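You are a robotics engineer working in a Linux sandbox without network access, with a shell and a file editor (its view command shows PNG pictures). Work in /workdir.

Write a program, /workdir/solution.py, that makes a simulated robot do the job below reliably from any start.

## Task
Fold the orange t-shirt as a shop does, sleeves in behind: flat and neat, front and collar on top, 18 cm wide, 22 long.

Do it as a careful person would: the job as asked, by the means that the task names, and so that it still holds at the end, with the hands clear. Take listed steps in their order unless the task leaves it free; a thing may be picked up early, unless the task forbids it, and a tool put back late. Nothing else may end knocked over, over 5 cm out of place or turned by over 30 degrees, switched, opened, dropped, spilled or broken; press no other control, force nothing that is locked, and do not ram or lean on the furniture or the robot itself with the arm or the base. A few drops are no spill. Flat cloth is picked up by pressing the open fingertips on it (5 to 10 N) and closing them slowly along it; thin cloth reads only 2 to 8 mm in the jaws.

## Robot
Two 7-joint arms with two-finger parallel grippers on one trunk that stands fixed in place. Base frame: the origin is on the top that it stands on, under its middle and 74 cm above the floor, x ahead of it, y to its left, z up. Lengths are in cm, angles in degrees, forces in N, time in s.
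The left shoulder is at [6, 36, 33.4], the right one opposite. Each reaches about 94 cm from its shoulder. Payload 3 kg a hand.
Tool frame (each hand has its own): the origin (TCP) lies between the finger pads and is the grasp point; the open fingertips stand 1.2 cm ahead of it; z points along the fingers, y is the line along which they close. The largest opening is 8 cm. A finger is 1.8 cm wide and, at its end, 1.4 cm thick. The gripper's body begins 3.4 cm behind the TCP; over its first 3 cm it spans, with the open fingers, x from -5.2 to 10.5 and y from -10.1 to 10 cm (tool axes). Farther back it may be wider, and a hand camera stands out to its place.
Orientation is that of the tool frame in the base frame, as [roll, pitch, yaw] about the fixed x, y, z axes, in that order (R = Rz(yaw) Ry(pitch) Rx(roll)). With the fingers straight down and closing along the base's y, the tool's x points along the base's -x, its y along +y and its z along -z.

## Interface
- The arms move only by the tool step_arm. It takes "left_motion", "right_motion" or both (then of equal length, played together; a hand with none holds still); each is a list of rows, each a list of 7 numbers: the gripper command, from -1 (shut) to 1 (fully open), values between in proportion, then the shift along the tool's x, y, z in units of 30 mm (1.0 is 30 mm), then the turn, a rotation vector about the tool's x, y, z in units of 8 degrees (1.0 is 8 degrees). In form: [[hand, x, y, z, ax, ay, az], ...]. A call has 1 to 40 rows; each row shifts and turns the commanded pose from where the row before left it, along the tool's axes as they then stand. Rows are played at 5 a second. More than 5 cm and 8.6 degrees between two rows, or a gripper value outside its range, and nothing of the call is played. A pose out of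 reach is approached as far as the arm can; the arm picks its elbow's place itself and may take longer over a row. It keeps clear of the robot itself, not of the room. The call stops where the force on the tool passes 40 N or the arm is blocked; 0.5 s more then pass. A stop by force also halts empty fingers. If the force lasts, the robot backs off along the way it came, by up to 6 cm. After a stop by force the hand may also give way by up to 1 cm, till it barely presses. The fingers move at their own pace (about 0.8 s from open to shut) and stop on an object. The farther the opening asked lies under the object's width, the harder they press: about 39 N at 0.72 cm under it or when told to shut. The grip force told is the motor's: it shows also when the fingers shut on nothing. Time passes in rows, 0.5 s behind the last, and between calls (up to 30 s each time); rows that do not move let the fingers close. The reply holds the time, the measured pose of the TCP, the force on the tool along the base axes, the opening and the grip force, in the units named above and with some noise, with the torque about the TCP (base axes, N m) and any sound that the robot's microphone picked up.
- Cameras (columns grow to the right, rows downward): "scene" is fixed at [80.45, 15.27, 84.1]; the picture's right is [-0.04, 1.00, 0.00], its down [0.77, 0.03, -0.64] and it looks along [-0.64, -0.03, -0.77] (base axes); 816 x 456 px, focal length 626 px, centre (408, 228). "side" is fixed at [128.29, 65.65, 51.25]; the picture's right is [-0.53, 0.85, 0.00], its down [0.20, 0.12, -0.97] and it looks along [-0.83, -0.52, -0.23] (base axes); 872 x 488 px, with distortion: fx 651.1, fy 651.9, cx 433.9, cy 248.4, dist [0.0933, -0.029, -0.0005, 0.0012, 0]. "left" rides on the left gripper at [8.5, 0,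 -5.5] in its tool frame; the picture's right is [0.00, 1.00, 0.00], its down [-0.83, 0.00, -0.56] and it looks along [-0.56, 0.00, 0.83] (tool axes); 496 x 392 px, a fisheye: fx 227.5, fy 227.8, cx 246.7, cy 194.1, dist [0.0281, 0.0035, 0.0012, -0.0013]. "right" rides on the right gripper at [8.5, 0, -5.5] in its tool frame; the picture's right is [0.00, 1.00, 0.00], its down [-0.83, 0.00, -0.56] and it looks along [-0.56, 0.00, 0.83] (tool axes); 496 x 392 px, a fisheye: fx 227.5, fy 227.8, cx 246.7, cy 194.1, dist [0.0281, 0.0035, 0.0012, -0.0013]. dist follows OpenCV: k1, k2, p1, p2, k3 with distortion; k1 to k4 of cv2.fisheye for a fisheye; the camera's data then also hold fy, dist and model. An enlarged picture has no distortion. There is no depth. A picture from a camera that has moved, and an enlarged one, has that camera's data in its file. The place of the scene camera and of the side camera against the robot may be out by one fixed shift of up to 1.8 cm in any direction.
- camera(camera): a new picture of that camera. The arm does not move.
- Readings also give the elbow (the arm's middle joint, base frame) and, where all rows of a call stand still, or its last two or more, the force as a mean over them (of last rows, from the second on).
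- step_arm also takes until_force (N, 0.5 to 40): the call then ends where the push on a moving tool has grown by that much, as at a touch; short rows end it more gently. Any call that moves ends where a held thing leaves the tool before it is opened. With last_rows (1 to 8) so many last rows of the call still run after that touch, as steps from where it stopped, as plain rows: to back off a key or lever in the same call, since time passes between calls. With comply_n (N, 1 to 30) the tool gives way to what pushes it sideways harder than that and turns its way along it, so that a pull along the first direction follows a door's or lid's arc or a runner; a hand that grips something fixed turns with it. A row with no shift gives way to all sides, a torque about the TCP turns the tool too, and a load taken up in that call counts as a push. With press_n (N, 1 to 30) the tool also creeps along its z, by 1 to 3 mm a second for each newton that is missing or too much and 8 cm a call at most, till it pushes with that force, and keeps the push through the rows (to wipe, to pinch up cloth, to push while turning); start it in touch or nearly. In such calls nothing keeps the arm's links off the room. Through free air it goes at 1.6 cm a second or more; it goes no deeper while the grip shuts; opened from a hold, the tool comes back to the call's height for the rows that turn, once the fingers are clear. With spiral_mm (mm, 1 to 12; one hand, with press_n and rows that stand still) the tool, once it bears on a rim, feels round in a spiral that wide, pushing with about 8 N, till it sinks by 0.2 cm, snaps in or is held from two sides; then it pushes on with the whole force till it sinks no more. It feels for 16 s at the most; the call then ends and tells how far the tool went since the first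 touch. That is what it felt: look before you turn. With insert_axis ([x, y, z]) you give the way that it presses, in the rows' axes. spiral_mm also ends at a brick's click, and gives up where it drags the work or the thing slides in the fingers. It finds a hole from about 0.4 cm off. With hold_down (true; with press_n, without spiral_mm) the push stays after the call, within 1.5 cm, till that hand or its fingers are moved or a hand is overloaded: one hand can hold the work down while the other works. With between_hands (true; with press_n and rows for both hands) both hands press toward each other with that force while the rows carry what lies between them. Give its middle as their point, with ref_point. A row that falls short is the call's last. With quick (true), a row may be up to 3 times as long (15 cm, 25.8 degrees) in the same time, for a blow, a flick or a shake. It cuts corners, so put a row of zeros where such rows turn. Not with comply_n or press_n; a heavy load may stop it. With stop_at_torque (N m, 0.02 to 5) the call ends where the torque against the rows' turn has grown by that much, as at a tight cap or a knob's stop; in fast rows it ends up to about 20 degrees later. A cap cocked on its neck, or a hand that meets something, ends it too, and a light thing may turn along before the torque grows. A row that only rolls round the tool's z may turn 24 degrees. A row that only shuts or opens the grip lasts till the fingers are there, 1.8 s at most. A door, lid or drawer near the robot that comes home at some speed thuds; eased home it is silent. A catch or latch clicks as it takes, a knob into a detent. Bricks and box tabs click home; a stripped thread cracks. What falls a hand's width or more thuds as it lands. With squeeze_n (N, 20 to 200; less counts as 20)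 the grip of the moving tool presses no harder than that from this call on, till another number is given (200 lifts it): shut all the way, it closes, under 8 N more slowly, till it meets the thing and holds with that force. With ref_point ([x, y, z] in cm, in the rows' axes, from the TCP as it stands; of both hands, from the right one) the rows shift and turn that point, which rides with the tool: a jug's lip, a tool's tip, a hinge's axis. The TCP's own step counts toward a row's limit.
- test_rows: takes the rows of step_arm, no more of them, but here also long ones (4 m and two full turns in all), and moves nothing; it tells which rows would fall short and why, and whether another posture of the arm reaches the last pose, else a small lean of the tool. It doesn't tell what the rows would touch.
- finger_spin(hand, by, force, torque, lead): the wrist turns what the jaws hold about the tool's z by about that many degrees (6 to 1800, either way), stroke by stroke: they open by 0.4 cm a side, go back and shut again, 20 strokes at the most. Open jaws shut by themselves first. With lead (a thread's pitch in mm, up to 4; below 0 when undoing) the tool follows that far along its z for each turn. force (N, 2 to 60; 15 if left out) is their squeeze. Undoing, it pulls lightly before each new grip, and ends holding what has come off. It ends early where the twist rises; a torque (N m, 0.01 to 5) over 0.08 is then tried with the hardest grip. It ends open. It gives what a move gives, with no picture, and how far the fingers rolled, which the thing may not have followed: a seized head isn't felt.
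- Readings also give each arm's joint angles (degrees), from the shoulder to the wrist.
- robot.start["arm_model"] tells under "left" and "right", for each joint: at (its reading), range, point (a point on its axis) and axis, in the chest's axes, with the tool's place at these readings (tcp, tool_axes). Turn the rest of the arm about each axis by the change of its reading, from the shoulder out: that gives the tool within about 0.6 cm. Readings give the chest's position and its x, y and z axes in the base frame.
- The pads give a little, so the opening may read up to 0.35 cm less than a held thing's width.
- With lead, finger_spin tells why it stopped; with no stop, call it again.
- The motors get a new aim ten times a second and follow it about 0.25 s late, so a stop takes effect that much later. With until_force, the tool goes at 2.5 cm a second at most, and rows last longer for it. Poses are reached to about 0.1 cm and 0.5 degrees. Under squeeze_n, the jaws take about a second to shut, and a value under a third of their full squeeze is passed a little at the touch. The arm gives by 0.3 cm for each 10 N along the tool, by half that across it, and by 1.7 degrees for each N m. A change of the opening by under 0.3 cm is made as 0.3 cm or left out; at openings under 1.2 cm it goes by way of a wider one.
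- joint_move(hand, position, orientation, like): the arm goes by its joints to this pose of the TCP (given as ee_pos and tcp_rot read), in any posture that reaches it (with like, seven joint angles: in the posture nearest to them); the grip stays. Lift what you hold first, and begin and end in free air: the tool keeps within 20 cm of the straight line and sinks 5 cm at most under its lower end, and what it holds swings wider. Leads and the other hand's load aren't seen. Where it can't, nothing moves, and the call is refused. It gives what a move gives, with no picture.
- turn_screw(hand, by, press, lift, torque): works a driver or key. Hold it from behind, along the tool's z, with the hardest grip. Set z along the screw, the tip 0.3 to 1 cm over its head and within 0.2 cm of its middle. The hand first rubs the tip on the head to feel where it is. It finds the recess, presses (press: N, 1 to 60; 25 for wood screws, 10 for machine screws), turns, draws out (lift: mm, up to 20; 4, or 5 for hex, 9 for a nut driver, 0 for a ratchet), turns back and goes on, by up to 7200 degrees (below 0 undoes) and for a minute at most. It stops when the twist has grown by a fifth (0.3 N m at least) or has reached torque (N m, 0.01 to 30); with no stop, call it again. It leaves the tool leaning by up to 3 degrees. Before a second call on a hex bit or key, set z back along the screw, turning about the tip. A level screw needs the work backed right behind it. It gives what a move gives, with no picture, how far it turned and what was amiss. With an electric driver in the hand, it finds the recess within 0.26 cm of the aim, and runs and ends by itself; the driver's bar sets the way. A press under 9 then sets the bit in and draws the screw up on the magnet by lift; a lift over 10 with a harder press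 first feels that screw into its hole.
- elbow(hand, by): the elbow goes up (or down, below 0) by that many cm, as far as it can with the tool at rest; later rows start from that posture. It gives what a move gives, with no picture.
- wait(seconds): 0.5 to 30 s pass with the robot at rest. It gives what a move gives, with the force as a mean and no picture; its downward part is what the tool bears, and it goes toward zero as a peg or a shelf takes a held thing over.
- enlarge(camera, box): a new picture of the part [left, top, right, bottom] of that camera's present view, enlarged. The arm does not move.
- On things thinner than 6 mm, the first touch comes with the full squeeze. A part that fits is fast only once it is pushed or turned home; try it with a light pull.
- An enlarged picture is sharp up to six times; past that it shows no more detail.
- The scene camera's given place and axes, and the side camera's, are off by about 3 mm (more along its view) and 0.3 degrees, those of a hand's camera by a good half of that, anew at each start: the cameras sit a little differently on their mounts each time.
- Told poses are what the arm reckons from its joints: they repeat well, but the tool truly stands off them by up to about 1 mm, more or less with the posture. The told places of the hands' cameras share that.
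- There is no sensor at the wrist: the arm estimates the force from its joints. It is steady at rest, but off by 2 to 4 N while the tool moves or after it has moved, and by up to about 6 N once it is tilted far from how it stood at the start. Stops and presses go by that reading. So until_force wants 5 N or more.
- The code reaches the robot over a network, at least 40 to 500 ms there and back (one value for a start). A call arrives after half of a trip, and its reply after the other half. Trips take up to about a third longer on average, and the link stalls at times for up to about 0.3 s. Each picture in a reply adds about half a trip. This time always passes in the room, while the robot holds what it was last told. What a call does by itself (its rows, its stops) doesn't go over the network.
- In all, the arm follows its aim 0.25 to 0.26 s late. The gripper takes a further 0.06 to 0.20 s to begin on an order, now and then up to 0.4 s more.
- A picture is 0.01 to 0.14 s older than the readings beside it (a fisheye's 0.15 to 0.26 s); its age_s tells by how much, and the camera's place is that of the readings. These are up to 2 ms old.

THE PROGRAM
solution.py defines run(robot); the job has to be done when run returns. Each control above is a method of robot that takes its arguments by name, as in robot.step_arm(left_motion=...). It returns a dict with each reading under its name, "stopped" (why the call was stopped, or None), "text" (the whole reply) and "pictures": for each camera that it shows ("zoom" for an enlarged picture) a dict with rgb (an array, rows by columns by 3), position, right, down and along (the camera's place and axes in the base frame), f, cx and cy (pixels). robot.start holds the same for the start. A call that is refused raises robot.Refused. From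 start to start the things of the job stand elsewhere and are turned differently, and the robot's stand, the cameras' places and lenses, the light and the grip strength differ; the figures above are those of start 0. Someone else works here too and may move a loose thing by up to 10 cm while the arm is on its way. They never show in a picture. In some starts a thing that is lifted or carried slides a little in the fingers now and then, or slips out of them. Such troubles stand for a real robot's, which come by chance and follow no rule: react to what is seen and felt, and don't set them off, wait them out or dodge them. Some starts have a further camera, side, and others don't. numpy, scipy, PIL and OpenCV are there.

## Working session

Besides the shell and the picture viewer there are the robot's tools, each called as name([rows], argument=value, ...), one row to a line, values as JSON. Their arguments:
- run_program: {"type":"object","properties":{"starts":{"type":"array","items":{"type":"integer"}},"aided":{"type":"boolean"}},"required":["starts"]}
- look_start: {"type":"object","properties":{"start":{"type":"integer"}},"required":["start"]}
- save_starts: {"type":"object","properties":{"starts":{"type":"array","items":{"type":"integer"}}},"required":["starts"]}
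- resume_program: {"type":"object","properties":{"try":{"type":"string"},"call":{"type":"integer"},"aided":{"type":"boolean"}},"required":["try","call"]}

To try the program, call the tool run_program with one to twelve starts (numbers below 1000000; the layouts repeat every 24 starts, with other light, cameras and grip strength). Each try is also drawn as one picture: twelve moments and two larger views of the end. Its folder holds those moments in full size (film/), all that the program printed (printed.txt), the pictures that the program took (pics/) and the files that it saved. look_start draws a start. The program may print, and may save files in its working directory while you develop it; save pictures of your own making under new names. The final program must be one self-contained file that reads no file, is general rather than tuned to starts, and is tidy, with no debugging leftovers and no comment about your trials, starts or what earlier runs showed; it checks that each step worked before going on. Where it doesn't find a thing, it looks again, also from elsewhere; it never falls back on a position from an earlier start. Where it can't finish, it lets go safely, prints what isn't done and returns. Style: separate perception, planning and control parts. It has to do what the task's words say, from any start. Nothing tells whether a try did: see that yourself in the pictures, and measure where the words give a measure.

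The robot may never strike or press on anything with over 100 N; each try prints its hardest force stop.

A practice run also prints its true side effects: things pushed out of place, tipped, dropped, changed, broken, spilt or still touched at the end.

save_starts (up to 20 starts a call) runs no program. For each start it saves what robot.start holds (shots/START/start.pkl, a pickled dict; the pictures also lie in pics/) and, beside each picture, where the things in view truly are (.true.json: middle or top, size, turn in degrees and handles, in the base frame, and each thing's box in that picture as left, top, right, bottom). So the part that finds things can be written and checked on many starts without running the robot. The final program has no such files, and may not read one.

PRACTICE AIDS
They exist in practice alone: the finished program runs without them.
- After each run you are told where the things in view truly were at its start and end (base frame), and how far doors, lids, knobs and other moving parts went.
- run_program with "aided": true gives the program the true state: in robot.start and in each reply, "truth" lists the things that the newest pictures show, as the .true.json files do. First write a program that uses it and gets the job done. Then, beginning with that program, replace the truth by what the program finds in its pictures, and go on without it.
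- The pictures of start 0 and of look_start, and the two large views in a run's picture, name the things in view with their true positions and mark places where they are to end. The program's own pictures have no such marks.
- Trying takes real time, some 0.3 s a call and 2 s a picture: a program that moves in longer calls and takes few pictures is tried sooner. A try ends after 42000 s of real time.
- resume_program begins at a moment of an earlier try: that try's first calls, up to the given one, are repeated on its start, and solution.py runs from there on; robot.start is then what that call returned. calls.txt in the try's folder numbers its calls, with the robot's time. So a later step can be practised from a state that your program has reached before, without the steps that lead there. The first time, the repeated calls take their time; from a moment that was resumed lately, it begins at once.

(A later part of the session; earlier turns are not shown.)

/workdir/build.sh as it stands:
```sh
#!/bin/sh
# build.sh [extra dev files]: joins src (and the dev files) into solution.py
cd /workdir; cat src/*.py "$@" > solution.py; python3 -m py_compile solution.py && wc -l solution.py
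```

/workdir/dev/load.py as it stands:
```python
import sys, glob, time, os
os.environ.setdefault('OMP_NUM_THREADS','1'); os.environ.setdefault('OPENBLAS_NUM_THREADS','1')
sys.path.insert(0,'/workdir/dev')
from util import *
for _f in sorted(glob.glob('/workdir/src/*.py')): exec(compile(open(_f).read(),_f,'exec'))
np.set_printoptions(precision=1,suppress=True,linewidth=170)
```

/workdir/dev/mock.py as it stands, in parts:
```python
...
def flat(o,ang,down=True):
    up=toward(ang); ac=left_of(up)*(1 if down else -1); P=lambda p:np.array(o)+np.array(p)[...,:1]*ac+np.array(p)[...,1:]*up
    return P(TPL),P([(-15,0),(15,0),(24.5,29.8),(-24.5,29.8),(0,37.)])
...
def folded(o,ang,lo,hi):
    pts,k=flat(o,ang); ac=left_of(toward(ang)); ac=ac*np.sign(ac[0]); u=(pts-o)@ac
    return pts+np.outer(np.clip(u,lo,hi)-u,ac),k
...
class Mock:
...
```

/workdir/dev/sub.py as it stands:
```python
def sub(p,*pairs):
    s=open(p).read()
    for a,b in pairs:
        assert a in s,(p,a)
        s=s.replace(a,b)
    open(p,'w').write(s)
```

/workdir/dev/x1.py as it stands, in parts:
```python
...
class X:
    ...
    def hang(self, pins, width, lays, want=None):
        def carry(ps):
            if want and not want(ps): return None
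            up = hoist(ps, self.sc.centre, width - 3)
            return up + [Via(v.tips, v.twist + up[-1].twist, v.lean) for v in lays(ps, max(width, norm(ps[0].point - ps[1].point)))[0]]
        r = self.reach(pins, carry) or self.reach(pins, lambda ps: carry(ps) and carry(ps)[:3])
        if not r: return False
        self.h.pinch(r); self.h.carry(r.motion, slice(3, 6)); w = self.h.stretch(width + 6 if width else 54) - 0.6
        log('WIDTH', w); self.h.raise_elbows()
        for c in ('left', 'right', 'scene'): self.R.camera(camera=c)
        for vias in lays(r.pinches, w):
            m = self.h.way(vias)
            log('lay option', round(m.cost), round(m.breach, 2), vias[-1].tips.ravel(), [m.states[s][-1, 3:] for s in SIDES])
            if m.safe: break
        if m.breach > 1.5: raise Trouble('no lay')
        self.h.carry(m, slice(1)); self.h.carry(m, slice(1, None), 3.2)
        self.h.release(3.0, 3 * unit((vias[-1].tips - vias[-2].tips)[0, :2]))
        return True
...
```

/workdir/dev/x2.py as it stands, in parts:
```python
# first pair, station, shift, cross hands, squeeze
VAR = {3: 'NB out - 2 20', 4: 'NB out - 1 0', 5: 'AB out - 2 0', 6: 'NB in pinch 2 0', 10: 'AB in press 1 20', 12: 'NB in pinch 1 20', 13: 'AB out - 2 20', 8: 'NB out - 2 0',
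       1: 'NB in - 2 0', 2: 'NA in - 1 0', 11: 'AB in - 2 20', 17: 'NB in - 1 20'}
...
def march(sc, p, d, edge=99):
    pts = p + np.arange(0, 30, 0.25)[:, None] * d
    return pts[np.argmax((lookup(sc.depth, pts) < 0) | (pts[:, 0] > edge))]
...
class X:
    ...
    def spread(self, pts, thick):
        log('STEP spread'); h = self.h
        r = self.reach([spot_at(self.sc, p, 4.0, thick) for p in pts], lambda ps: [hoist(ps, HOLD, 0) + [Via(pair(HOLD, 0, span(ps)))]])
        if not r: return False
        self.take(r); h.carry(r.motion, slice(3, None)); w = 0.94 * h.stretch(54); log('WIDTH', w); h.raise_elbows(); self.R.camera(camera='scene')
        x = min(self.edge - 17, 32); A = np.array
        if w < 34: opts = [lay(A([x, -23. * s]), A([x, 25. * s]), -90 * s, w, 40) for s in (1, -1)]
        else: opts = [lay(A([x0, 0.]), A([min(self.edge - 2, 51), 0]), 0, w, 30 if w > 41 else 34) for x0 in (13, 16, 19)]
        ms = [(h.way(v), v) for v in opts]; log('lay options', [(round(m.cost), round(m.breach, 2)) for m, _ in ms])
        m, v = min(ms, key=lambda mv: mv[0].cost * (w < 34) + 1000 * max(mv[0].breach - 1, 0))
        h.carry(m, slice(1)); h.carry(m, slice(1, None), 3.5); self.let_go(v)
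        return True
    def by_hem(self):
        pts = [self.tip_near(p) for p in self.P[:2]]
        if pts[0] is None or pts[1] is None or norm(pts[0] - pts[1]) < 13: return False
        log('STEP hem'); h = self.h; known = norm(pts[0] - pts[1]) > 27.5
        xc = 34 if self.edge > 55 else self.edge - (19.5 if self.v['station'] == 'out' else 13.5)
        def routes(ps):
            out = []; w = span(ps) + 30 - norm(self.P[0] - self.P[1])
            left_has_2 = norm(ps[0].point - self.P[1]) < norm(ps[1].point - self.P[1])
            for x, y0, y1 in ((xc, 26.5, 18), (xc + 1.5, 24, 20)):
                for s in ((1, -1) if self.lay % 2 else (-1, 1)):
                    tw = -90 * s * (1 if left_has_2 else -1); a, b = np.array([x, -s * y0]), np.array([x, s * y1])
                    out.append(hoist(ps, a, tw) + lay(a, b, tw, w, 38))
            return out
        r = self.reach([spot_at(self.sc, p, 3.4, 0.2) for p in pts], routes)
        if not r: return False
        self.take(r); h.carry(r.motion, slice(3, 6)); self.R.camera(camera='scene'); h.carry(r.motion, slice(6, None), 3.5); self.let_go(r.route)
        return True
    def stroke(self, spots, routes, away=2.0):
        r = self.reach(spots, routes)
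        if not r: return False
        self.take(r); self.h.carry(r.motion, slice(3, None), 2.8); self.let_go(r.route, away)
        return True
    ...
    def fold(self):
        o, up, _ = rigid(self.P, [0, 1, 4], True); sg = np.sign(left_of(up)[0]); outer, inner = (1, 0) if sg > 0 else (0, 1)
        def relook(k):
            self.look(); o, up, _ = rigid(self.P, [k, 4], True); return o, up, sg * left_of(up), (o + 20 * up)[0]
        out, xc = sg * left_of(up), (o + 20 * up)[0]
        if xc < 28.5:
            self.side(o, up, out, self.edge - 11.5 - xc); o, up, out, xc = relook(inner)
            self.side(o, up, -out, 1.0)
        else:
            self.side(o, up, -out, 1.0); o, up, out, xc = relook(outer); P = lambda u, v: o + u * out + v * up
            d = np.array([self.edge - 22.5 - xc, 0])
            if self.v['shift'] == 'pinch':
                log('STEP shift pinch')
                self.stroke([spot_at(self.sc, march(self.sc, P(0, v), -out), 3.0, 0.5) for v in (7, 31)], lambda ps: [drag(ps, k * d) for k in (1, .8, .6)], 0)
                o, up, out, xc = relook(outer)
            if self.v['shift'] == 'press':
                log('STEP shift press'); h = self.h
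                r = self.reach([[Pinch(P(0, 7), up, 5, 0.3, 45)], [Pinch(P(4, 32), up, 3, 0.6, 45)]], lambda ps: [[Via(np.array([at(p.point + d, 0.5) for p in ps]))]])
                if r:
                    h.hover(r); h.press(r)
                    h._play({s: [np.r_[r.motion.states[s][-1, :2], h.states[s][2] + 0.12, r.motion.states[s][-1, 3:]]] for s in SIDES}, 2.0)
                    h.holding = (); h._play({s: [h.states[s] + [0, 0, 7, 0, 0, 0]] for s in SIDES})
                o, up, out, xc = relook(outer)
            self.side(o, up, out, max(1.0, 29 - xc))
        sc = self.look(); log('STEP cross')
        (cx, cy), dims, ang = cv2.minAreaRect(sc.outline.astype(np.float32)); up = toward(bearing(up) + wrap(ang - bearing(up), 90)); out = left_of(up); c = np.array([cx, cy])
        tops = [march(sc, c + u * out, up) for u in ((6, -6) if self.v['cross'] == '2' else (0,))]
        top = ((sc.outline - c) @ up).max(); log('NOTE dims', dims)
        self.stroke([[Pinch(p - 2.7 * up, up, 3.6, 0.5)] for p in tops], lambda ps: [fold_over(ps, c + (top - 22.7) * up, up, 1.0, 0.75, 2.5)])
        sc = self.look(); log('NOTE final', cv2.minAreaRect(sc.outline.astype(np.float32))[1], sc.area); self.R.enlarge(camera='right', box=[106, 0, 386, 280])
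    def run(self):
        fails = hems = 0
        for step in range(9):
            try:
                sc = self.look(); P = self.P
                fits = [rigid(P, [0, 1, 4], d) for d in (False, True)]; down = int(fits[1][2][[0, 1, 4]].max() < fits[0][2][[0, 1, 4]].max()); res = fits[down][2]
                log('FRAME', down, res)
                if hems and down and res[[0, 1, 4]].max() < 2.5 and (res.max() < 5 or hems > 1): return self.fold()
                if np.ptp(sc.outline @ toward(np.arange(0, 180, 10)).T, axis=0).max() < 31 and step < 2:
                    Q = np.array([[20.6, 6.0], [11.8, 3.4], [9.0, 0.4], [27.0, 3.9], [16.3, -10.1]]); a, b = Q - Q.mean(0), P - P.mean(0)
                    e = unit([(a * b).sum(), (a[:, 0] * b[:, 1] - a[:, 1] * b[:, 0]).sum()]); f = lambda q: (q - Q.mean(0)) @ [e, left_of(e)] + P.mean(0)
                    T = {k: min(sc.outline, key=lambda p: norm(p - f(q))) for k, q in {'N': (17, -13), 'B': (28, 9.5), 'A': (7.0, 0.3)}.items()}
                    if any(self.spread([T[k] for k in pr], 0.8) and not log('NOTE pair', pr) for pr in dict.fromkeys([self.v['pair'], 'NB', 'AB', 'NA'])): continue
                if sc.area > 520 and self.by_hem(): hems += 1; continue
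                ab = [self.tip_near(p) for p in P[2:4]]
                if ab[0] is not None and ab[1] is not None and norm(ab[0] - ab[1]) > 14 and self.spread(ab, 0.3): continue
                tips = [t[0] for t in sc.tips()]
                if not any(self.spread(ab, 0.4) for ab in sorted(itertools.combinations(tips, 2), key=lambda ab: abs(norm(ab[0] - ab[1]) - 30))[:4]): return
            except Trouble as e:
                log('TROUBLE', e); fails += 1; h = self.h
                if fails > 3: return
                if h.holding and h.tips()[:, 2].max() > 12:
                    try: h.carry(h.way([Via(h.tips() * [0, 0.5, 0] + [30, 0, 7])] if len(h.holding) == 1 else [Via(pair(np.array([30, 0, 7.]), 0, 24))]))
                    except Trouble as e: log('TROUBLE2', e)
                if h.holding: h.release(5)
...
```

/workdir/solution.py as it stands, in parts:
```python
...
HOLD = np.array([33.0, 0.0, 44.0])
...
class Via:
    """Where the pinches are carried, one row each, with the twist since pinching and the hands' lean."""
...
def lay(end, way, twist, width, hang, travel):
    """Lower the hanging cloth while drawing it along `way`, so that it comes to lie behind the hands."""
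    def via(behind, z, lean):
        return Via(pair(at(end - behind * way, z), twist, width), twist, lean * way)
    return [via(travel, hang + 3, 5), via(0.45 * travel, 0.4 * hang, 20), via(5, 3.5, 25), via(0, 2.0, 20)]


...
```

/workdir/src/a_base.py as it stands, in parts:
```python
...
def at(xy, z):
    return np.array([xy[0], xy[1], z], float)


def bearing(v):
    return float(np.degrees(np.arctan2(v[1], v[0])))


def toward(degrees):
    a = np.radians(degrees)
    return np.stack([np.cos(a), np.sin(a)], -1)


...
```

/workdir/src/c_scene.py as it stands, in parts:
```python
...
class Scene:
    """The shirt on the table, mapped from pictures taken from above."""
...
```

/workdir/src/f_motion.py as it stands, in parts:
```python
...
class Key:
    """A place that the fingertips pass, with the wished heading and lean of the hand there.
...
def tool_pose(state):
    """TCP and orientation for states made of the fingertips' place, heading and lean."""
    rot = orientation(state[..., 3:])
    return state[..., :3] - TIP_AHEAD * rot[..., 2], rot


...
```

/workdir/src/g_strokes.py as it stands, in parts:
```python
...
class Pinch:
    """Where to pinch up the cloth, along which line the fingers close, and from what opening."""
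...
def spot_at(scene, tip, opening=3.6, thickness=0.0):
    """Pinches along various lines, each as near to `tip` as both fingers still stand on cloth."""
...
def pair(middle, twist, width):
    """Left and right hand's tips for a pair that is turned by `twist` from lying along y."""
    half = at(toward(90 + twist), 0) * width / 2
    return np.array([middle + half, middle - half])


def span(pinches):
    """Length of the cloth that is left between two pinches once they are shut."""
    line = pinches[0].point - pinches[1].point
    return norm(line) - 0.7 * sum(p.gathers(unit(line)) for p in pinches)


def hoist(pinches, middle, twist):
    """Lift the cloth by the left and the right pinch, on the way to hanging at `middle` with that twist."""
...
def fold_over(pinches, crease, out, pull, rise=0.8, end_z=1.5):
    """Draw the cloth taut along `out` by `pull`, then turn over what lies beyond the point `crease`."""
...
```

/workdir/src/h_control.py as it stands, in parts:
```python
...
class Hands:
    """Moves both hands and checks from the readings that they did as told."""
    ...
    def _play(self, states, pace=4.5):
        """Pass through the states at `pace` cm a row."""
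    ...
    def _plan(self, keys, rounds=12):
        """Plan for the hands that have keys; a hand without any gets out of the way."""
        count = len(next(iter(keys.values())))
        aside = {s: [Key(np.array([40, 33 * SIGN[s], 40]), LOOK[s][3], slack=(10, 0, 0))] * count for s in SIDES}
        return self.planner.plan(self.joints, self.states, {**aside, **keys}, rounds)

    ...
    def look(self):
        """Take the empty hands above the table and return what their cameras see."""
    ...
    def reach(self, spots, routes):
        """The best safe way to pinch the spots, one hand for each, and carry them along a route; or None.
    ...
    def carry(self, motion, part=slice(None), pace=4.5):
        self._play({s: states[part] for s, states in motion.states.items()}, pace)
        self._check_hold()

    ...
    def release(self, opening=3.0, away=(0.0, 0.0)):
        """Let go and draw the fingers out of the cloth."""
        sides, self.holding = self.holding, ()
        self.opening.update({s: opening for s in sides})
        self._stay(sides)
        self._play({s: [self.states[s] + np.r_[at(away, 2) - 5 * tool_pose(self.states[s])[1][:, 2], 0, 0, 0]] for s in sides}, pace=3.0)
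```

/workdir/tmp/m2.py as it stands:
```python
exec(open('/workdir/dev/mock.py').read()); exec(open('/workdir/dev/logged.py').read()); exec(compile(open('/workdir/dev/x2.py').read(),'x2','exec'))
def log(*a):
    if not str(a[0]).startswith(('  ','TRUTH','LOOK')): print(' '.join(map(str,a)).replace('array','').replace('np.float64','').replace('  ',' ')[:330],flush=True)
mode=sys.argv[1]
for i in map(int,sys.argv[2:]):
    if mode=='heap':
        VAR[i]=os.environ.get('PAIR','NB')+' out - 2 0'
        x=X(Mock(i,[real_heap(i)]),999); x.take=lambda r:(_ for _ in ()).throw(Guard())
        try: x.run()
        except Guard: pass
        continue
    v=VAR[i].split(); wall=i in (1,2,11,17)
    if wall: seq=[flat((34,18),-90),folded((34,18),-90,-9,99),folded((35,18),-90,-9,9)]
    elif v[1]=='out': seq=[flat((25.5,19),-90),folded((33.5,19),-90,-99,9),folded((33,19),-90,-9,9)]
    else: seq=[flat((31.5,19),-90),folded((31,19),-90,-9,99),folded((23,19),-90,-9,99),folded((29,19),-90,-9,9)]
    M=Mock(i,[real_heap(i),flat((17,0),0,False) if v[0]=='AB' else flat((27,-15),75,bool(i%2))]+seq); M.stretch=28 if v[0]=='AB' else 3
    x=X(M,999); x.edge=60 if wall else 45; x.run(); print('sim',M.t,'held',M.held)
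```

View /workdir/tmp/s.jpg

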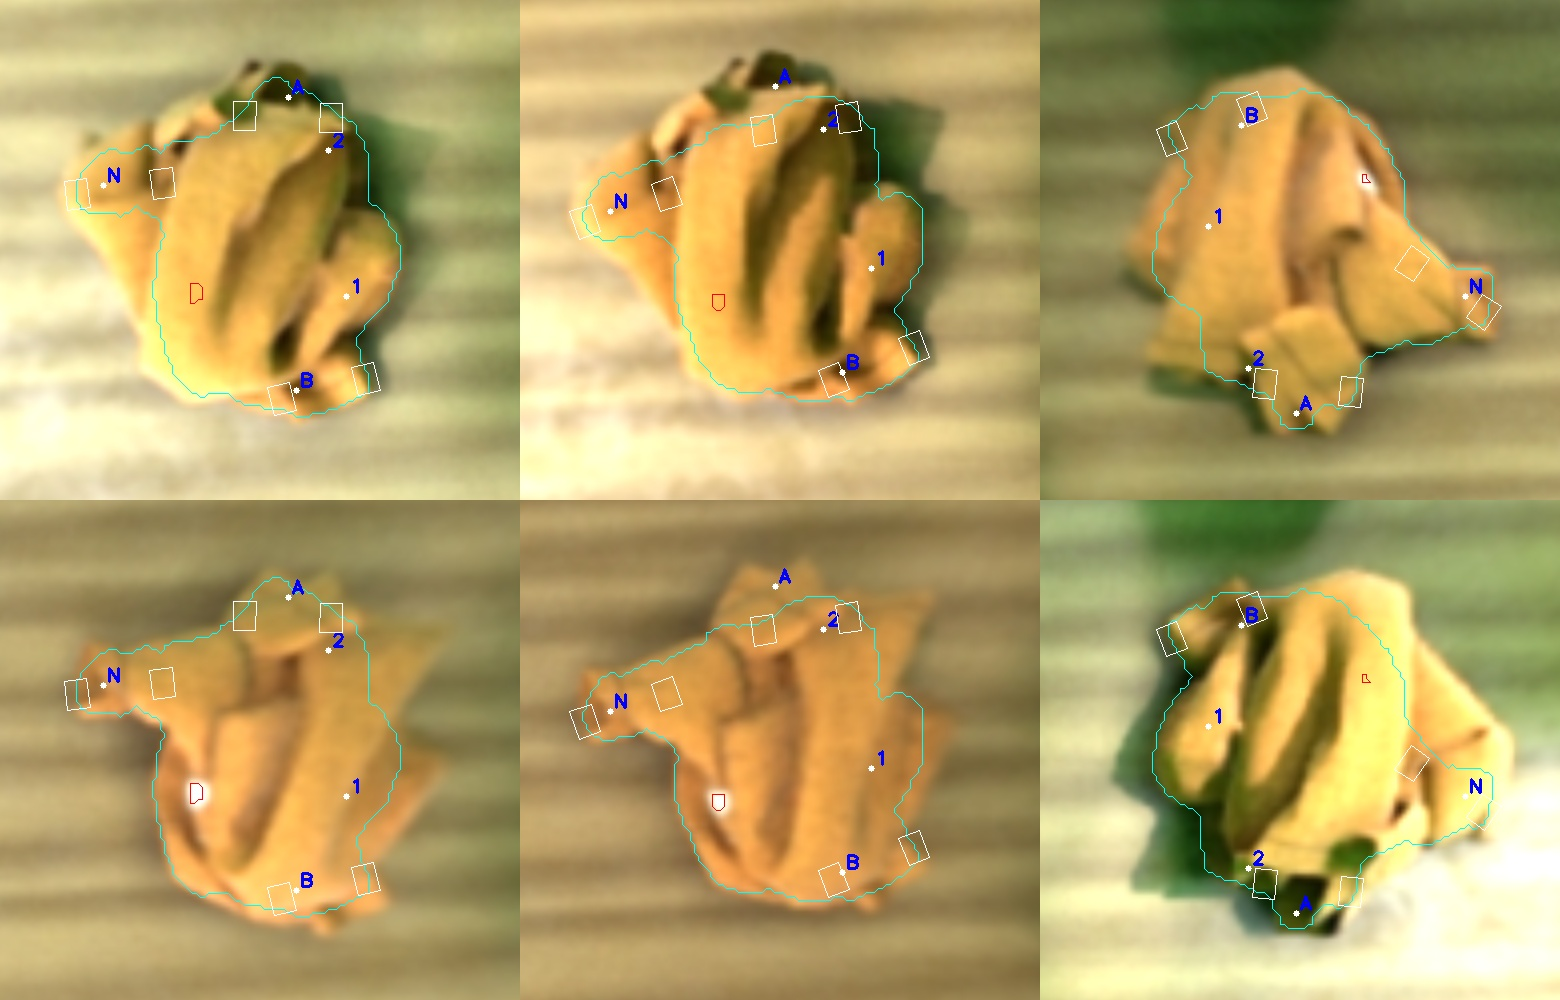

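```bash
cd /workdir; sleep 45; cut -c1-300 tmp/o1 | sed 's/[()]//g; s/  */ /g'
```

```text
VARIANT 3 {'pair': 'NB', 'station': 'out', 'shift': '-', 'cross': '2', 'squeeze': '20'}
FRAME 0 [12. 13.7 25.6 24.7 14.8]
STEP spread
reach [[19. , 1.5], [22.8, 18. ]] 'left', 'right', 13, 0.43, [[22.8, 18. ], -95, [19. , 1.5], 126], [[ 26.3, 18. , 7.7, -179.8, 25.9, 0.1, 33. , 7.3, 44. , -160.5, 6.7, 9.8], [18.7, 1.3, 8.5, 34.3, -2.1, -1.4, 33. , -7.3, 44. , 40.5, 6.3, -1.3]] 4.9
WIDTH 16.49763447227809
lay options [86, 0.82, 127, 1.09]
NOTE pair NB
FRAME 1 [0. 0. 0. 0. 0.]
STEP hem
reach [[ 39.8, -16.2], [15. , -9.8]] 'left', 'right', 9, 0.25, [[15. , -9.8], 36, [ 40.8, -16. ], -104], [[ 15. , -9.8, 8.5, -234.3, 0.4, -0.5, 12.6, -18. , 2. , -227.8, 2.4, -2.1], [ 41.5, -16.2, 8.5, -13.9, 5.6, -1.4, 38.4, -18. , 2. , 0.1, 11.7, -13.4]] 26.3
FRAME 1 [0. 0. 0. 0. 0.]
STEP side [25.5 19. ] [ 0. -1.] [1. 0.] 8.0
reach [[42.4, -9.6], [38.5, 17. ]] 'left', 'right', 8, 0.27, [[39.2, 16.8], -90, [43.6, -9.6], -75], [[ 39.7, 16.7, 8.5, -180.5, 3.5, -0. , 38.5, 15.7, 1.5, -199.3, -3. , -13.4], [ 43.7, -9.6, 8.5, 14.9, 0.7, 0.2, 34.2, -8.5, 1.5, 0.9, -16.9, 11.1]] 4.7
STEP side [33.5 19. ] [ 0. -1.] [-1. -0.] 1.0
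reach [[12.9, -9.4], [20.5, 17. ]] 'left', 'right', 8, 0.08, [[20.2, 17.2], 45, [12.9, -8.4], 104], [[ 22.5, 15. , 7.9, -224.8, 16.4, -16.2, 25.5, 16.3, 1.5, -188.7, 25.3, -0.2], [15.3, -7.8, 8.1, 15.1, 17.2, 4.6, 34.3, -7.5, 1.5, 50.1, 25. , 0.2]] 5.2
STEP cross
NOTE dims 39.75, 18.0
reach [[ 39. , -17.7], [ 27. , -17.7]] None 3.4
NOTE final 39.75, 18.0 698.5
sim 88.20000000000003 held 32.0
VARIANT 10 {'pair': 'AB', 'station': 'in', 'shift': 'press', 'cross': '1', 'squeeze': '20'}
FRAME 0 [12. 13.7 25.6 24.7 14.8]
STEP spread
reach [[16.5, 1.5], [30.8, 7.8]] 'left', 'right', 7, 0.31, [[32. , 7.8], -69, [15.8, 2.8], 57], [[ 30.6, 7.2, 8.4, -157.2, -10. , -4.2, 33. , 7.9, 44. , -82.5, -1.2, -0.1], [ 15. , 3. , 8.5, 161.3, -5.6, 1.9, 33. , -7.9, 44. , 224.1, -3.9, -3.1]] 6.2
WIDTH 41.19803847372383
lay options [9, 0.12, 6, 0.11, 4, 0.09]
NOTE pair AB
FRAME 0 [0. 0. 0. 0. 0.]
STEP hem
reach [[19., 13.], [ 19., -13.]] 'left', 'right', 20, 0.22, [[19. , 12.8], 42, [ 19. , -12.8], 138], [[ 20.6, 11.2, 8.2, -45.1, 11.3, -11.3, 43.5, -18. , 2. , -138.1, 17.4, -13.1], [ 20.5, -11.2, 8.2, 225.1, 11.1, 11.1, 19.5, -18. , 2. , 138.7, 15.5, 21.2]] 9.2
FRAME 1 [0. 0. 0. 0. 0.]
STEP side [31.5 19. ] [ 0. -1.] [-1. -0.] 1.0
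reach [[11.4, -8.7], [18.5, 17. ]] 'left', 'right', 13, 0.16, [[18.2, 17. ], 44, [10.7, -8.7], 104], [[ 20.8, 14.7, 7.7, -41.8, 18.9, -16.9, 23.4, 16.1, 1.5, -8.1, 25.3, -0.3], [13.7, -8.3, 7.9, 7.1, 21.9, 2.7, 32.6, -7.8, 1.5, 51.3, 25.1, 0. ]] 5.7
STEP shift press
reach [[31., 12.], [ 35., -13.]] 'left', 'right', 1, 0.07, [[31., 12.], -90, [ 35., -13.], -90], [[ 32. , 12. , 8.4, -181. , 7.1, -0.1, 22.5, 12. , 0.5, -180.2, 9. , -7.2], [ 35.9, -13. , 8.4, 180.4, 6.6, 0. , 26.5, -13. , 0.5, 180. , 9. , 6.2]] 1.0
STEP side [31. 19.] [ 0. -1.] [1. 0.] 1.0
reach [[ 43.2, -13.2], [43. , 17.2]] 'left', 'right', 7, 0.2, [[43.8, 16.8], -90, [ 43.7, -13.2], -102], [[ 44.2, 16.8, 8.5, 1.2, 3.1, 0.1, 37.8, 15.6, 1.5, -0. , -19. , -16.7], [ 44.1, -13.2, 8.5, -12.8, 2.5, -0.6, 38.2, -12.1, 1.5, -10. , -15.7, 17. ]] 4.7
STEP cross
NOTE dims 39.74999237060547, 33.24999237060547
reach [[ 30.6, -17.7]] 'left',, 0, 0.11, [[ 30.6, -17.7], -90], [[ 30.5, -17.7, 8.5, 0.2, -1.2, -0. , 30.6, 17.7, 2.5, 0. , 1.6, 24.6]] 1.4
NOTE final 39.5, 18.0 698.875
sim 114.30000000000004 held 38.99999999999999
VARIANT 1 {'pair': 'NB', 'station': 'in', 'shift': '-', 'cross': '2', 'squeeze': '0'}
FRAME 0 [12. 13.6 25.5 24.7 14.8]
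STEP spread
reach [[25.5, 1.8], [ 15.5, -11.8]] 'left', 'right', 18, 0.59, [[25.5, 1.8], -79, [ 14. , -11.8], 104], [[27. , 1.6, 8.4, -5.4, 10.8, -1. , 33. , 8. , 44. , 43.3, 4.1, 5. ], [ 16.5, -10.9, 8.1, 18. , 18.1, 5.9, 33. , -8. , 44. , 59.6, 2.5, 1.8]] 3.8
WIDTH 17.95808580493422
lay options [22, 0.35, 859, 5.88]
NOTE pair NB
FRAME 1 [0. 0. 0. 0. 0.]
STEP hem
reach [[ 39.8, -16.2], [15. , -9.8]] 'left', 'right', 11, 0.39, [[ 15.5, -10.8], 171, [ 40.8, -16. ], -104], [[ 15.5, -10.9, 8.5, -99.1, -0.1, -0.8, 46.3, 18. , 2. , -257.6, -3.2, -1.2], [ 41.3, -16.2, 8.5, 165. , 4. , -1.1, 21.7, 18. , 2. , -3. , -4.5, 11. ]] 15.3
FRAME 1 [0. 0. 0. 0. 0.]
STEP side [34. 18.] [ 0. -1.] [-1. -0.] 1.0
reach [[ 13.4, -10.4], [21., 16.]] 'left', 'right', 8, 0.28, [[20.8, 16.2], 45, [13.4, -9.4], 14], [[ 22.8, 14.3, 8. , -224.3, 14.7, -14.4, 26. , 15.5, 1.5, -193.9, 25.1, -0.1], [ 12.8, -7.3, 8.2, 105.3, -4.2, 15.4, 32.6, -8.7, 1.5, 135.2, 24.2, 0.4]] 5.0
STEP side [34. 18.] [ 0. -1.] [1. 0.] 1.0
reach [[ 54.3, -10.2], [47., 16.]] 'left', 'right', 7, 0.42, [[47.2, 16.2], -45, [55.6, -9.7], -60], [[ 46.8, 15.8, 8.5, 46. , -2.9, -3. , 42.1, 15.3, 1.5, 2.8, -15.8, -9.6], [ 54.7, -10.2, 8.4, 29.5, -6.1, -3.5, 32.7, -8.7, 1.5, -5. , -16.8, 13.4]] 4.7
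STEP cross
NOTE dims 39.75, 18.0
reach [[ 41. , -18.9], [ 29. , -18.9]] None 2.5
NOTE final 39.75, 18.0 696.3125
sim 88.40000000000002 held 33.8
```

```bash
cd /workdir; cat dev/why.py; cat > tmp/k2.py <<'E'
exec(open('/workdir/dev/mock.py').read())
R=Mock(10,[flat((30,-15),90)]); h=Hands(R); h.look(); A=np.array
def show(r): return r and (round(r.motion.cost),[(p.point.round().tolist(),round(bearing(p.closing))) for p in r.pinches],[r.motion.states[s][[1,-1],3:].round().astype(int).tolist() for s in r.sides])
up=A([0,-1.]); out=A([1.,0])
if sys.argv[1]=='c':
  for xc in (28,33):
    for ang in ((90,),(45,135),(0,)):
      for u in (6,7):
        spots=[[Pinch(A([xc+s*u,-18.]),toward(a),3.6) for a in ang] for s in (1,-1)]
        print(xc,ang,u,show(h.reach(spots,lambda ps:[[]])) is not None,show(h.reach(spots,lambda ps:[fold_over(ps,A([xc,2.]),up,1,.75,2.5)])),flush=True)
else:
  for xc in (25,27,29):
    R.script=[flat((xc,19),-90)]; sc=Scene(h.look()); P=lambda u,v:A([xc-u,19-v])
    for tip in ((22.5,26.5),(20,32)):
      print(xc,tip,show(h.reach([spot_at(sc,P(*tip),3.4),spot_at(sc,P(15,0),3)],lambda ps:[fold_over(ps,P(9.3,0),-out,1)])),flush=True)
E
python3 tmp/k2.py c > tmp/o1 2>&1 & python3 tmp/k2.py i; wait; cat tmp/o1
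```

```text
def why(mp,joints,states,m):
    out=[]; balls={}
    path=np.array([np.vstack([states[s],m.states[s]]) for s in SIDES])
    dense=np.concatenate([np.linspace(path[:,i],path[:,i+1],9)[1:] for i in range(path.shape[1]-1)])
    for j,s in enumerate(SIDES):
        arm=mp.arms[s]; q=joints[s][None]; Q=[]; P,R=tool_pose(dense[:,j])
        for p,r in zip(P,R): q=arm.follow(arm.follow(q,p[None],r[None]),p[None],r[None]); Q.append(q[0])
        Q=np.array(Q); tcp,c=arm.spheres(Q); balls[s]=c
        for name,b in dict(fixed=1-(mp._gaps(c[:,:-2],mp.FIXED[None,:,:3],mp.FIXED[:,3])-Arm.RADII[:-2])/2,wall=1-(np.minimum(c[...,0]-mp.WALLS[0],mp.WALLS[1]-c[...,0])-Arm.RADII)/2,table=1-(c[...,2]-Arm.RADII+.5)/2,swivel=(np.abs(np.sin(Q[:,1:2])*np.sin(Q[:,2:3]))-.3)/.4,ik=norm(tcp-P)[:,None]-.3,joint=1-np.minimum(Q-mp.EASY[:,0],mp.EASY[:,1]-Q)/mp.JOINT_MARGIN).items():
            t,k=np.unravel_index(b.argmax(),b.shape)
            if b.max()>.8: out.append(f'{s[0]}.{name}[{k}]={b.max():.1f}@{(t+1)/8-1:.1f}')
    b=1-(mp._gaps(balls['left'],balls['right'],Arm.RADII)-Arm.RADII)/2; t,k=np.unravel_index(b.argmax(),b.shape)
    if b.max()>.8: out.append(f'arms[{k}]={b.max():.1f}@{(t+1)/8-1:.1f}')
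    return ' '.join(out)
_plan=MotionPlanner.plan
def plan_dbg(self,joints,states,keys,**k):
    m=_plan(self,joints,states,keys,**k)
    if not m.safe: log('   unsafe',len(keys['left']),round(m.breach,1),[int(keys[s][min(1,len(keys[s])-1)].heading) for s in SIDES],why(self,joints,states,m))
    return m
MotionPlanner.plan=plan_dbg
25 (22.5, 26.5) None
25 (20, 32) (43, [([12.0, 17.0], 45), ([6.0, -12.0], -170)], [[[-46, 23, -24], [-24, 34, -6]], [[88, 0, 16], [120, 25, 0]]])
27 (22.5, 26.5) None
27 (20, 32) (32, [([14.0, 17.0], 45), ([8.0, -12.0], -170)], [[[-43, 23, -22], [-23, 31, -4]], [[86, 1, 16], [121, 25, 0]]])
29 (22.5, 26.5) None
29 (20, 32) (18, [([16.0, 17.0], 44), ([10.0, -12.0], 100)], [[[-227, 19, -20], [-198, 26, 0]], [[13, 29, 7], [38, 25, 0]]])
28 (90,) 6 True None
28 (90,) 7 True (43, [([21.0, -18.0], 90), ([35.0, -18.0], 90)], [[[2, -1, 0], [5, 8, -24]], [[0, 21, 0], [-5, 24, 17]]])
28 (45, 135) 6 True (138, [([22.0, -18.0], 45), ([34.0, -18.0], 135)], [[[-223, -5, 5], [-256, 42, -28]], [[207, 19, 9], [225, -1, 46]]])
28 (45, 135) 7 True (70, [([35.0, -18.0], 135), ([21.0, -18.0], 135)], [[[-121, 16, 27], [-130, 23, 18]], [[37, 16, 12], [41, 1, 17]]])
28 (0,) 6 True (197, [([34.0, -18.0], 0), ([22.0, -18.0], 0)], [[[-86, -1, 11], [-80, 36, -9]], [[302, -18, 28], [288, -1, 16]]])
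28 (0,) 7 True (155, [([35.0, -18.0], 0), ([21.0, -18.0], 0)], [[[-264, -1, 8], [-237, 29, -1]], [[295, -13, 28], [284, -3, 11]]])
33 (90,) 6 True None
33 (90,) 7 True (52, [([26.0, -18.0], 90), ([40.0, -18.0], 90)], [[[-4, -12, 1], [-3, -1, -20]], [[-4, 11, -1], [5, 19, 3]]])
33 (45, 135) 6 True None
33 (45, 135) 7 True (31, [([40.0, -18.0], 135), ([26.0, -18.0], 135)], [[[43, 29, 28], [59, 16, 12]], [[231, 9, 11], [240, -10, 18]]])
33 (0,) 6 True None
33 (0,) 7 True (82, [([40.0, -18.0], 0), ([26.0, -18.0], 0)], [[[-85, -1, 13], [-73, 24, 10]], [[122, -16, 26], [110, -7, 26]]])
```

```bash
cd /workdir; cat > tmp/p.py <<'E'
import sys; sys.path.insert(0,'dev')
from sub import sub
sub('dev/x2.py',("13: 'AB out - 2 20', 8: 'NB out - 2 0'","13: 'AB mid - 1 20', 8: 'NB mid - 2 0'"),
("""        r = self.reach([spot_at(self.sc, p, 4.0, thick) for p in pts], lambda ps: [hoist(ps, HOLD, 0) + [Via(pair(HOLD, 0, span(ps)))]])
""","""        spots = [p if isinstance(p, list) else spot_at(self.sc, p, 3.4, thick) for p in pts]; x = min(self.edge - 17, 32); A = np.array
        up = lambda ps: hoist(ps, HOLD, 0) + [Via(pair(HOLD, 0, span(ps) + 2))]
        r = self.reach(spots, lambda ps: [up(ps) + lay(A([x, -23. * s]), A([x, 25. * s]), -90 * s, max(24, span(ps)), 40) for s in (1, -1)]) or self.reach(spots, lambda ps: [up(ps)])
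"""),("h.carry(r.motion, slice(3, None)); w =","h.carry(r.motion, slice(3, 6)); w ="),
("        x = min(self.edge - 17, 32); A = np.array\n        if w < 34: opts = [lay(A([x, -23. * s]), A([x, 25. * s]), -90 * s, w, 40) for s in (1, -1)]","        if w < 34: opts = [lay(A([x - k, -23. * s]), A([x + k, 25. * s]), (2.5 * k - 90) * s, w, 40) for s in (1, -1) for k in (0, 3)]"),
("xc = 34 if self.edge > 55 else self.edge - (19.5 if self.v['station'] == 'out' else 13.5)","xc = 32.5 if self.edge > 55 else self.edge - (13.5 if self.v['station'] == 'in' else 19.5)"),
("        if xc < 28.5:","        if xc < 28.5 and self.v['station'] != 'mid':"),("max(1.0, 29 - xc))","max(1.0, 29 - xc) if self.v['cross'] == '2' else 1.0)"),
("((6, -6) if","((7, -7) if"),
("""        self.stroke([[Pinch(p - 2.7 * up, up, 3.6, 0.5)] for p in tops], lambda ps: [fold_over(ps, c + (top - 22.7) * up, up, 1.0, 0.75, 2.5)])
""","""        routes = lambda ps: [fold_over(ps, c + (top - 22.7) * up, up, 1.0, 0.75, 2.5)]
        (len(tops) == 2 and self.stroke([[Pinch(p - 2.7 * up, toward(bearing(up) + a), 3.4, 0.5, cost=abs(a)) for a in (0, 30, -30)] for p in tops], routes)) or \\
            self.stroke([[Pinch(march(sc, c, up) - 2.8 * up, up, 3.6, 0.4)]], routes)
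"""),
("                    if any(self.spread([T[k]","                    T['A'] = [Pinch(f(np.array([9.0, 0.2])), toward(bearing(e) + a), 3.6, 0.4, cost=abs(a - 90) / 5) for a in (90, 55, 125)]\n                    if any(self.spread([T[k]"))
sub('tmp/m2.py',("elif v[1]=='out'","elif v[1]=='mid': seq=[flat((25.5,19),-90),folded((24.5,19),-90,-9,99),folded((29,19),-90,-9,9)]\n    elif v[1]=='out'"))
E
python3 tmp/p.py; python3 tmp/m2.py full 8 2 > tmp/o1 2>&1 & python3 tmp/m2.py full 6 11 > tmp/o2 2>&1; wait; cat tmp/o1 tmp/o2 | sed 's/[()]//g; s/  */ /g' | grep -v FRAME | cut -c1-100
```

```text
VARIANT 8 {'pair': 'NB', 'station': 'mid', 'shift': '-', 'cross': '2', 'squeeze': '0'}
STEP spread
reach [[15., 1.], [28.2, 12.5]] 'left', 'right', 19, 0.36, [[29.2, 12. ], -91, [15., 1.], 96], [[ 32
WIDTH 20.33201910266794
lay options [10, 0.25, 11, 0.33, 228, 0.91, 204, 0.71]
NOTE pair NB
STEP hem
reach [[15. , -9.8], [ 39.8, -16.2]] 'left', 'right', 24, 0.26, [[ 15.5, -10.8], 171, [ 40.8, -16. ]
STEP side [25.5 19. ] [ 0. -1.] [-1. -0.] 1.0
reach [[ 5.4, -8.7], [12.5, 16.8]] None 1.1
reach [[ 6.5, -11. ], [12.5, 16.8]] 'left', 'right', 45, 0.9, [[12.2, 17.2], 45, [ 6.5, -11. ], -174
STEP side [24.5 19. ] [ 0. -1.] [1. 0.] 4.499999999999993
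reach [[42.4, -8.9], [37.5, 17. ]] 'left', 'right', 7, 0.17, [[38.2, 16.8], -90, [43.4, -8.9], -109]
STEP cross
NOTE dims 39.5, 18.0
reach [[ 36. , -16.8], [ 22. , -16.8]] 'left', 'right', 102, 0.92, [[ 36. , -16.8], -90, [ 22. , -16
NOTE final 39.5, 18.0 698.875
sim 104.20000000000003 held 41.0
VARIANT 2 {'pair': 'NA', 'station': 'in', 'shift': '-', 'cross': '1', 'squeeze': '0'}
STEP spread
reach [[23.5, 8. ], [30.7, -1.6]] 'left', 'right', 36, 0.62, [[24. , 7.5], 62, [30.7, -1.6], -93], [
WIDTH 13.969397531659746
lay options [70, 0.3, 61, 0.59, 8, 0.22, 9, 0.26]
NOTE pair NA
STEP hem
reach [[15. , -9.8], [ 39.8, -16.2]] 'left', 'right', 32, 0.46, [[ 15.5, -10.8], 171, [ 40.8, -16. ]
STEP side [34. 18.] [ 0. -1.] [-1. -0.] 1.0
reach [[ 13.4, -10.4], [21., 16.]] 'left', 'right', 7, 0.12, [[20.8, 16.2], 45, [13.4, -9.4], 14], [
STEP side [34. 18.] [ 0. -1.] [1. 0.] 1.0
reach [[ 54.3, -10.2], [47., 16.]] 'left', 'right', 7, 0.42, [[47.2, 16.2], -45, [55.6, -9.7], -60],
STEP cross
NOTE dims 39.75, 18.0
reach [[ 35. , -17.1]] 'left',, 0, 0.0, [[ 35. , -17.1], -90], [[ 35.1, -17.1, 8.5, -0.1, 0.7, -0. ,
NOTE final 39.75, 18.0 696.3125
sim 105.80000000000004 held 39.400000000000006
VARIANT 6 {'pair': 'NB', 'station': 'in', 'shift': 'pinch', 'cross': '2', 'squeeze': '0'}
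STEP spread
reach [[17.2, -1.5], [23.8, 15. ]] 'left', 'right', 37, 0.76, [[23.8, 15. ], -104, [17.2, -1.5], 120
WIDTH 19.566242880184813
lay options [16, 0.21, 17, 0.29, 140, 1.27, 110, 0.55]
NOTE pair NB
STEP hem
reach [[15. , -9.8], [ 39.8, -16.2]] 'left', 'right', 27, 0.41, [[ 15.5, -10.8], 171, [ 40.8, -16. ]
STEP side [31.5 19. ] [ 0. -1.] [-1. -0.] 1.0
reach [[11.4, -8.7], [18.5, 17. ]] 'left', 'right', 13, 0.18, [[18.2, 17. ], 44, [10.7, -8.7], 104],
STEP shift pinch
reach [[24.3, 12. ], [ 24.3, -12. ]] 'left', 'right', 4, 0.11, [[23.3, 12. ], 90, [ 23.8, -12. ], 13
STEP side [23. 19.] [ 0. -1.] [1. 0.] 5.999999999999993
reach [[42.7, -8.2], [36., 17.]] 'left', 'right', 3, 0.08, [[36.8, 16.8], -90, [43.7, -9. ], -105], 
STEP cross
NOTE dims 39.5, 18.0
reach [[ 36. , -16.8], [ 22. , -16.8]] 'left', 'right', 75, 0.57, [[ 22. , -16.8], -90, [ 36. , -16.
NOTE final 39.5, 18.0 698.875
sim 117.30000000000003 held 44.199999999999996
VARIANT 11 {'pair': 'AB', 'station': 'in', 'shift': '-', 'cross': '2', 'squeeze': '20'}
STEP spread
reach [[35.1, 5.7], [19.8, -2.8]] 'left', 'right', 12, 0.28, [[35.1, 5.7], -79, [19., -3.], 117], [[
WIDTH 45.006528105265744
lay options [55, 1.08, 51, 1.12, 47, 1.06]
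NOTE pair AB
STEP hem
reach [[19., 13.], [ 19., -13.]] 'left', 'right', 19, 0.17, [[19. , 12.8], 42, [ 19. , -12.8], 138],
STEP side [34. 18.] [ 0. -1.] [-1. -0.] 1.0
reach [[ 13.4, -10.4], [21., 16.]] 'left', 'right', 7, 0.21, [[20.8, 16.2], 45, [13.4, -9.4], 14], [
STEP side [34. 18.] [ 0. -1.] [1. 0.] 1.0
reach [[ 54.3, -10.2], [47., 16.]] 'left', 'right', 8, 0.34, [[47.2, 16.2], -45, [55.6, -9.7], -60],
STEP cross
NOTE dims 39.75, 18.0
reach [[ 42. , -17.9], [ 28. , -17.9]] 'left', 'right', 53, 0.53, [[ 28. , -17.9], -90, [ 42. , -17.
TROUBLE an arm fell short of its goal
STEP side [35. 18.] [ 0. -1.] [-1. -0.] 1.0
reach: no pinch
reach: no pinch
reach: no pinch
reach: no pinch
STEP side [35. 18.] [ 0. -1.] [1. 0.] 1.0
reach: no pinch
reach: no pinch
reach: no pinch
reach: no pinch
STEP cross
NOTE dims 39.75, 18.0
reach [[ 42. , -17.9], [ 28. , -17.9]] 'left', 'right', 53, 0.53, [[ 28. , -17.9], -90, [ 42. , -17.
TROUBLE an arm fell short of its goal
STEP side [35. 18.] [ 0. -1.] [-1. -0.] 1.0
reach: no pinch
reach: no pinch
reach: no pinch
reach: no pinch
STEP side [35. 18.] [ 0. -1.] [1. 0.] 1.0
reach: no pinch
reach: no pinch
reach: no pinch
reach: no pinch
STEP cross
NOTE dims 39.75, 18.0
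reach [[ 42. , -17.9], [ 28. , -17.9]] 'left', 'right', 53, 0.53, [[ 28. , -17.9], -90, [ 42. , -17.
TROUBLE an arm fell short of its goal
STEP side [35. 18.] [ 0. -1.] [-1. -0.] 1.0
reach: no pinch
reach: no pinch
reach: no pinch
reach: no pinch
STEP side [35. 18.] [ 0. -1.] [1. 0.] 1.0
reach: no pinch
reach: no pinch
reach: no pinch
reach: no pinch
STEP cross
NOTE dims 39.75, 18.0
reach [[ 42. , -17.9], [ 28. , -17.9]] 'left', 'right', 53, 0.53, [[ 28. , -17.9], -90, [ 42. , -17.
TROUBLE an arm fell short of its goal
sim 157.9000000000001 held 62.00000000000001
```

```bash
cd /workdir; sed -i 's/min(self.edge - 2, 51)/min(self.edge - 2, 48)/; s/log(.TROUBLE., e); fails/log("TROUBLE", e, [f.name for f in traceback.extract_tb(e.__traceback__)]); fails/' dev/x2.py; sed "s/if not str(a\[0\]).startswith(('  ','TRUTH','LOOK')): print/if not str(a[0]).startswith(('TRUTH','LOOK')): print/" tmp/m2.py > tmp/m2v.py; timeout 100 python3 tmp/m2v.py full 11 2>&1 | grep -m1 -B12 TROUBLE | sed -E 's/([0-9]\.[0-9])[0-9]+/\1/g' | cut -c1-220
```

```text
   l p=[27.7, -17.8, 1.4] F=[0, 0, 5.6] w=0.3 q=[65, 37, 1, 121, -34, 16, -104]
   r p=[42.2, -18.0, 1.4] F=[0, 0, 5.9] w=0.3 q=[19, 23, 7, 147, 18, 19, 31]
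 #80 step_arm {'left_motion': 25, 'right_motion': 25} t=103.2 real=0 T=48 stop=None
   l p=[28.2, 16.4, 3.6] F=[0, 0, 0.0] w=0.3 q=[13, 11, 29, 164, 62, 14, -194]
   r p=[42.6, 16.4, 3.4] F=[0, 0, 0.0] w=0.3 q=[39, 68, 21, 57, -4, 93, 78]
 #81 camera {'camera': 'scene'} t=None real=0 T=48 stop=None
 #82 step_arm {'left_motion': 1, 'right_motion': 1} t=104.1 real=0 T=48 stop=None
   l p=[28.2, 16.4, 3.6] F=[0, 0, 0.0] w=3.0 q=[13, 11, 29, 164, 62, 14, -194]
   r p=[42.6, 16.4, 3.4] F=[0, 0, 0.0] w=3.0 q=[39, 68, 21, 57, -4, 93, 78]
 #83 step_arm {'left_motion': 3, 'right_motion': 3} t=105.4 real=0 T=48 stop=None
   l p=[29.3, 19.5, 10.3] F=[0, 0, 0.0] w=3.0 q=[10, -10, 24, 170, 47, 31, -183]
   r p=[44.3, 18.2, 9.2] F=[0, 0, 0.0] w=3.0 q=[48, 86, 16, 12, -1, 118, 78]
TROUBLE an arm fell short of its goal ['run', 'fold', 'stroke', 'let_go', 'release', '_play']
```

```bash
cd /workdir; cat > tmp/p.py <<'E'
import sys; sys.path.insert(0,'dev')
from sub import sub
sub('src/h_control.py',('''        self._play({s: [self.states[s] + np.r_[at(away, 2) - 5 * tool_pose(self.states[s])[1][:, 2], 0, 0, 0]] for s in sides}, pace=3.0)
''','''        keys = {s: [Key(self.states[s][:3] + at(away, 2), self.states[s][3], self.states[s][4:], (1.5, 10, 15), back=5)]
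                for s in sides}
        self._play(self._plan(keys).states, pace=3.0)
'''))
E
python3 tmp/p.py; python3 tmp/m2.py full 11 2>&1 | grep -c TROUBLE & python3 tmp/m2.py full 13 2>&1 | tail -2 | cut -c1-100; wait; ./build.sh dev/logged.py dev/x2.py
```

```text
NOTE final (39.5, 18.0) 698.875
sim 102.00000000000003 held 40.19999999999999
0
942 solution.py
```

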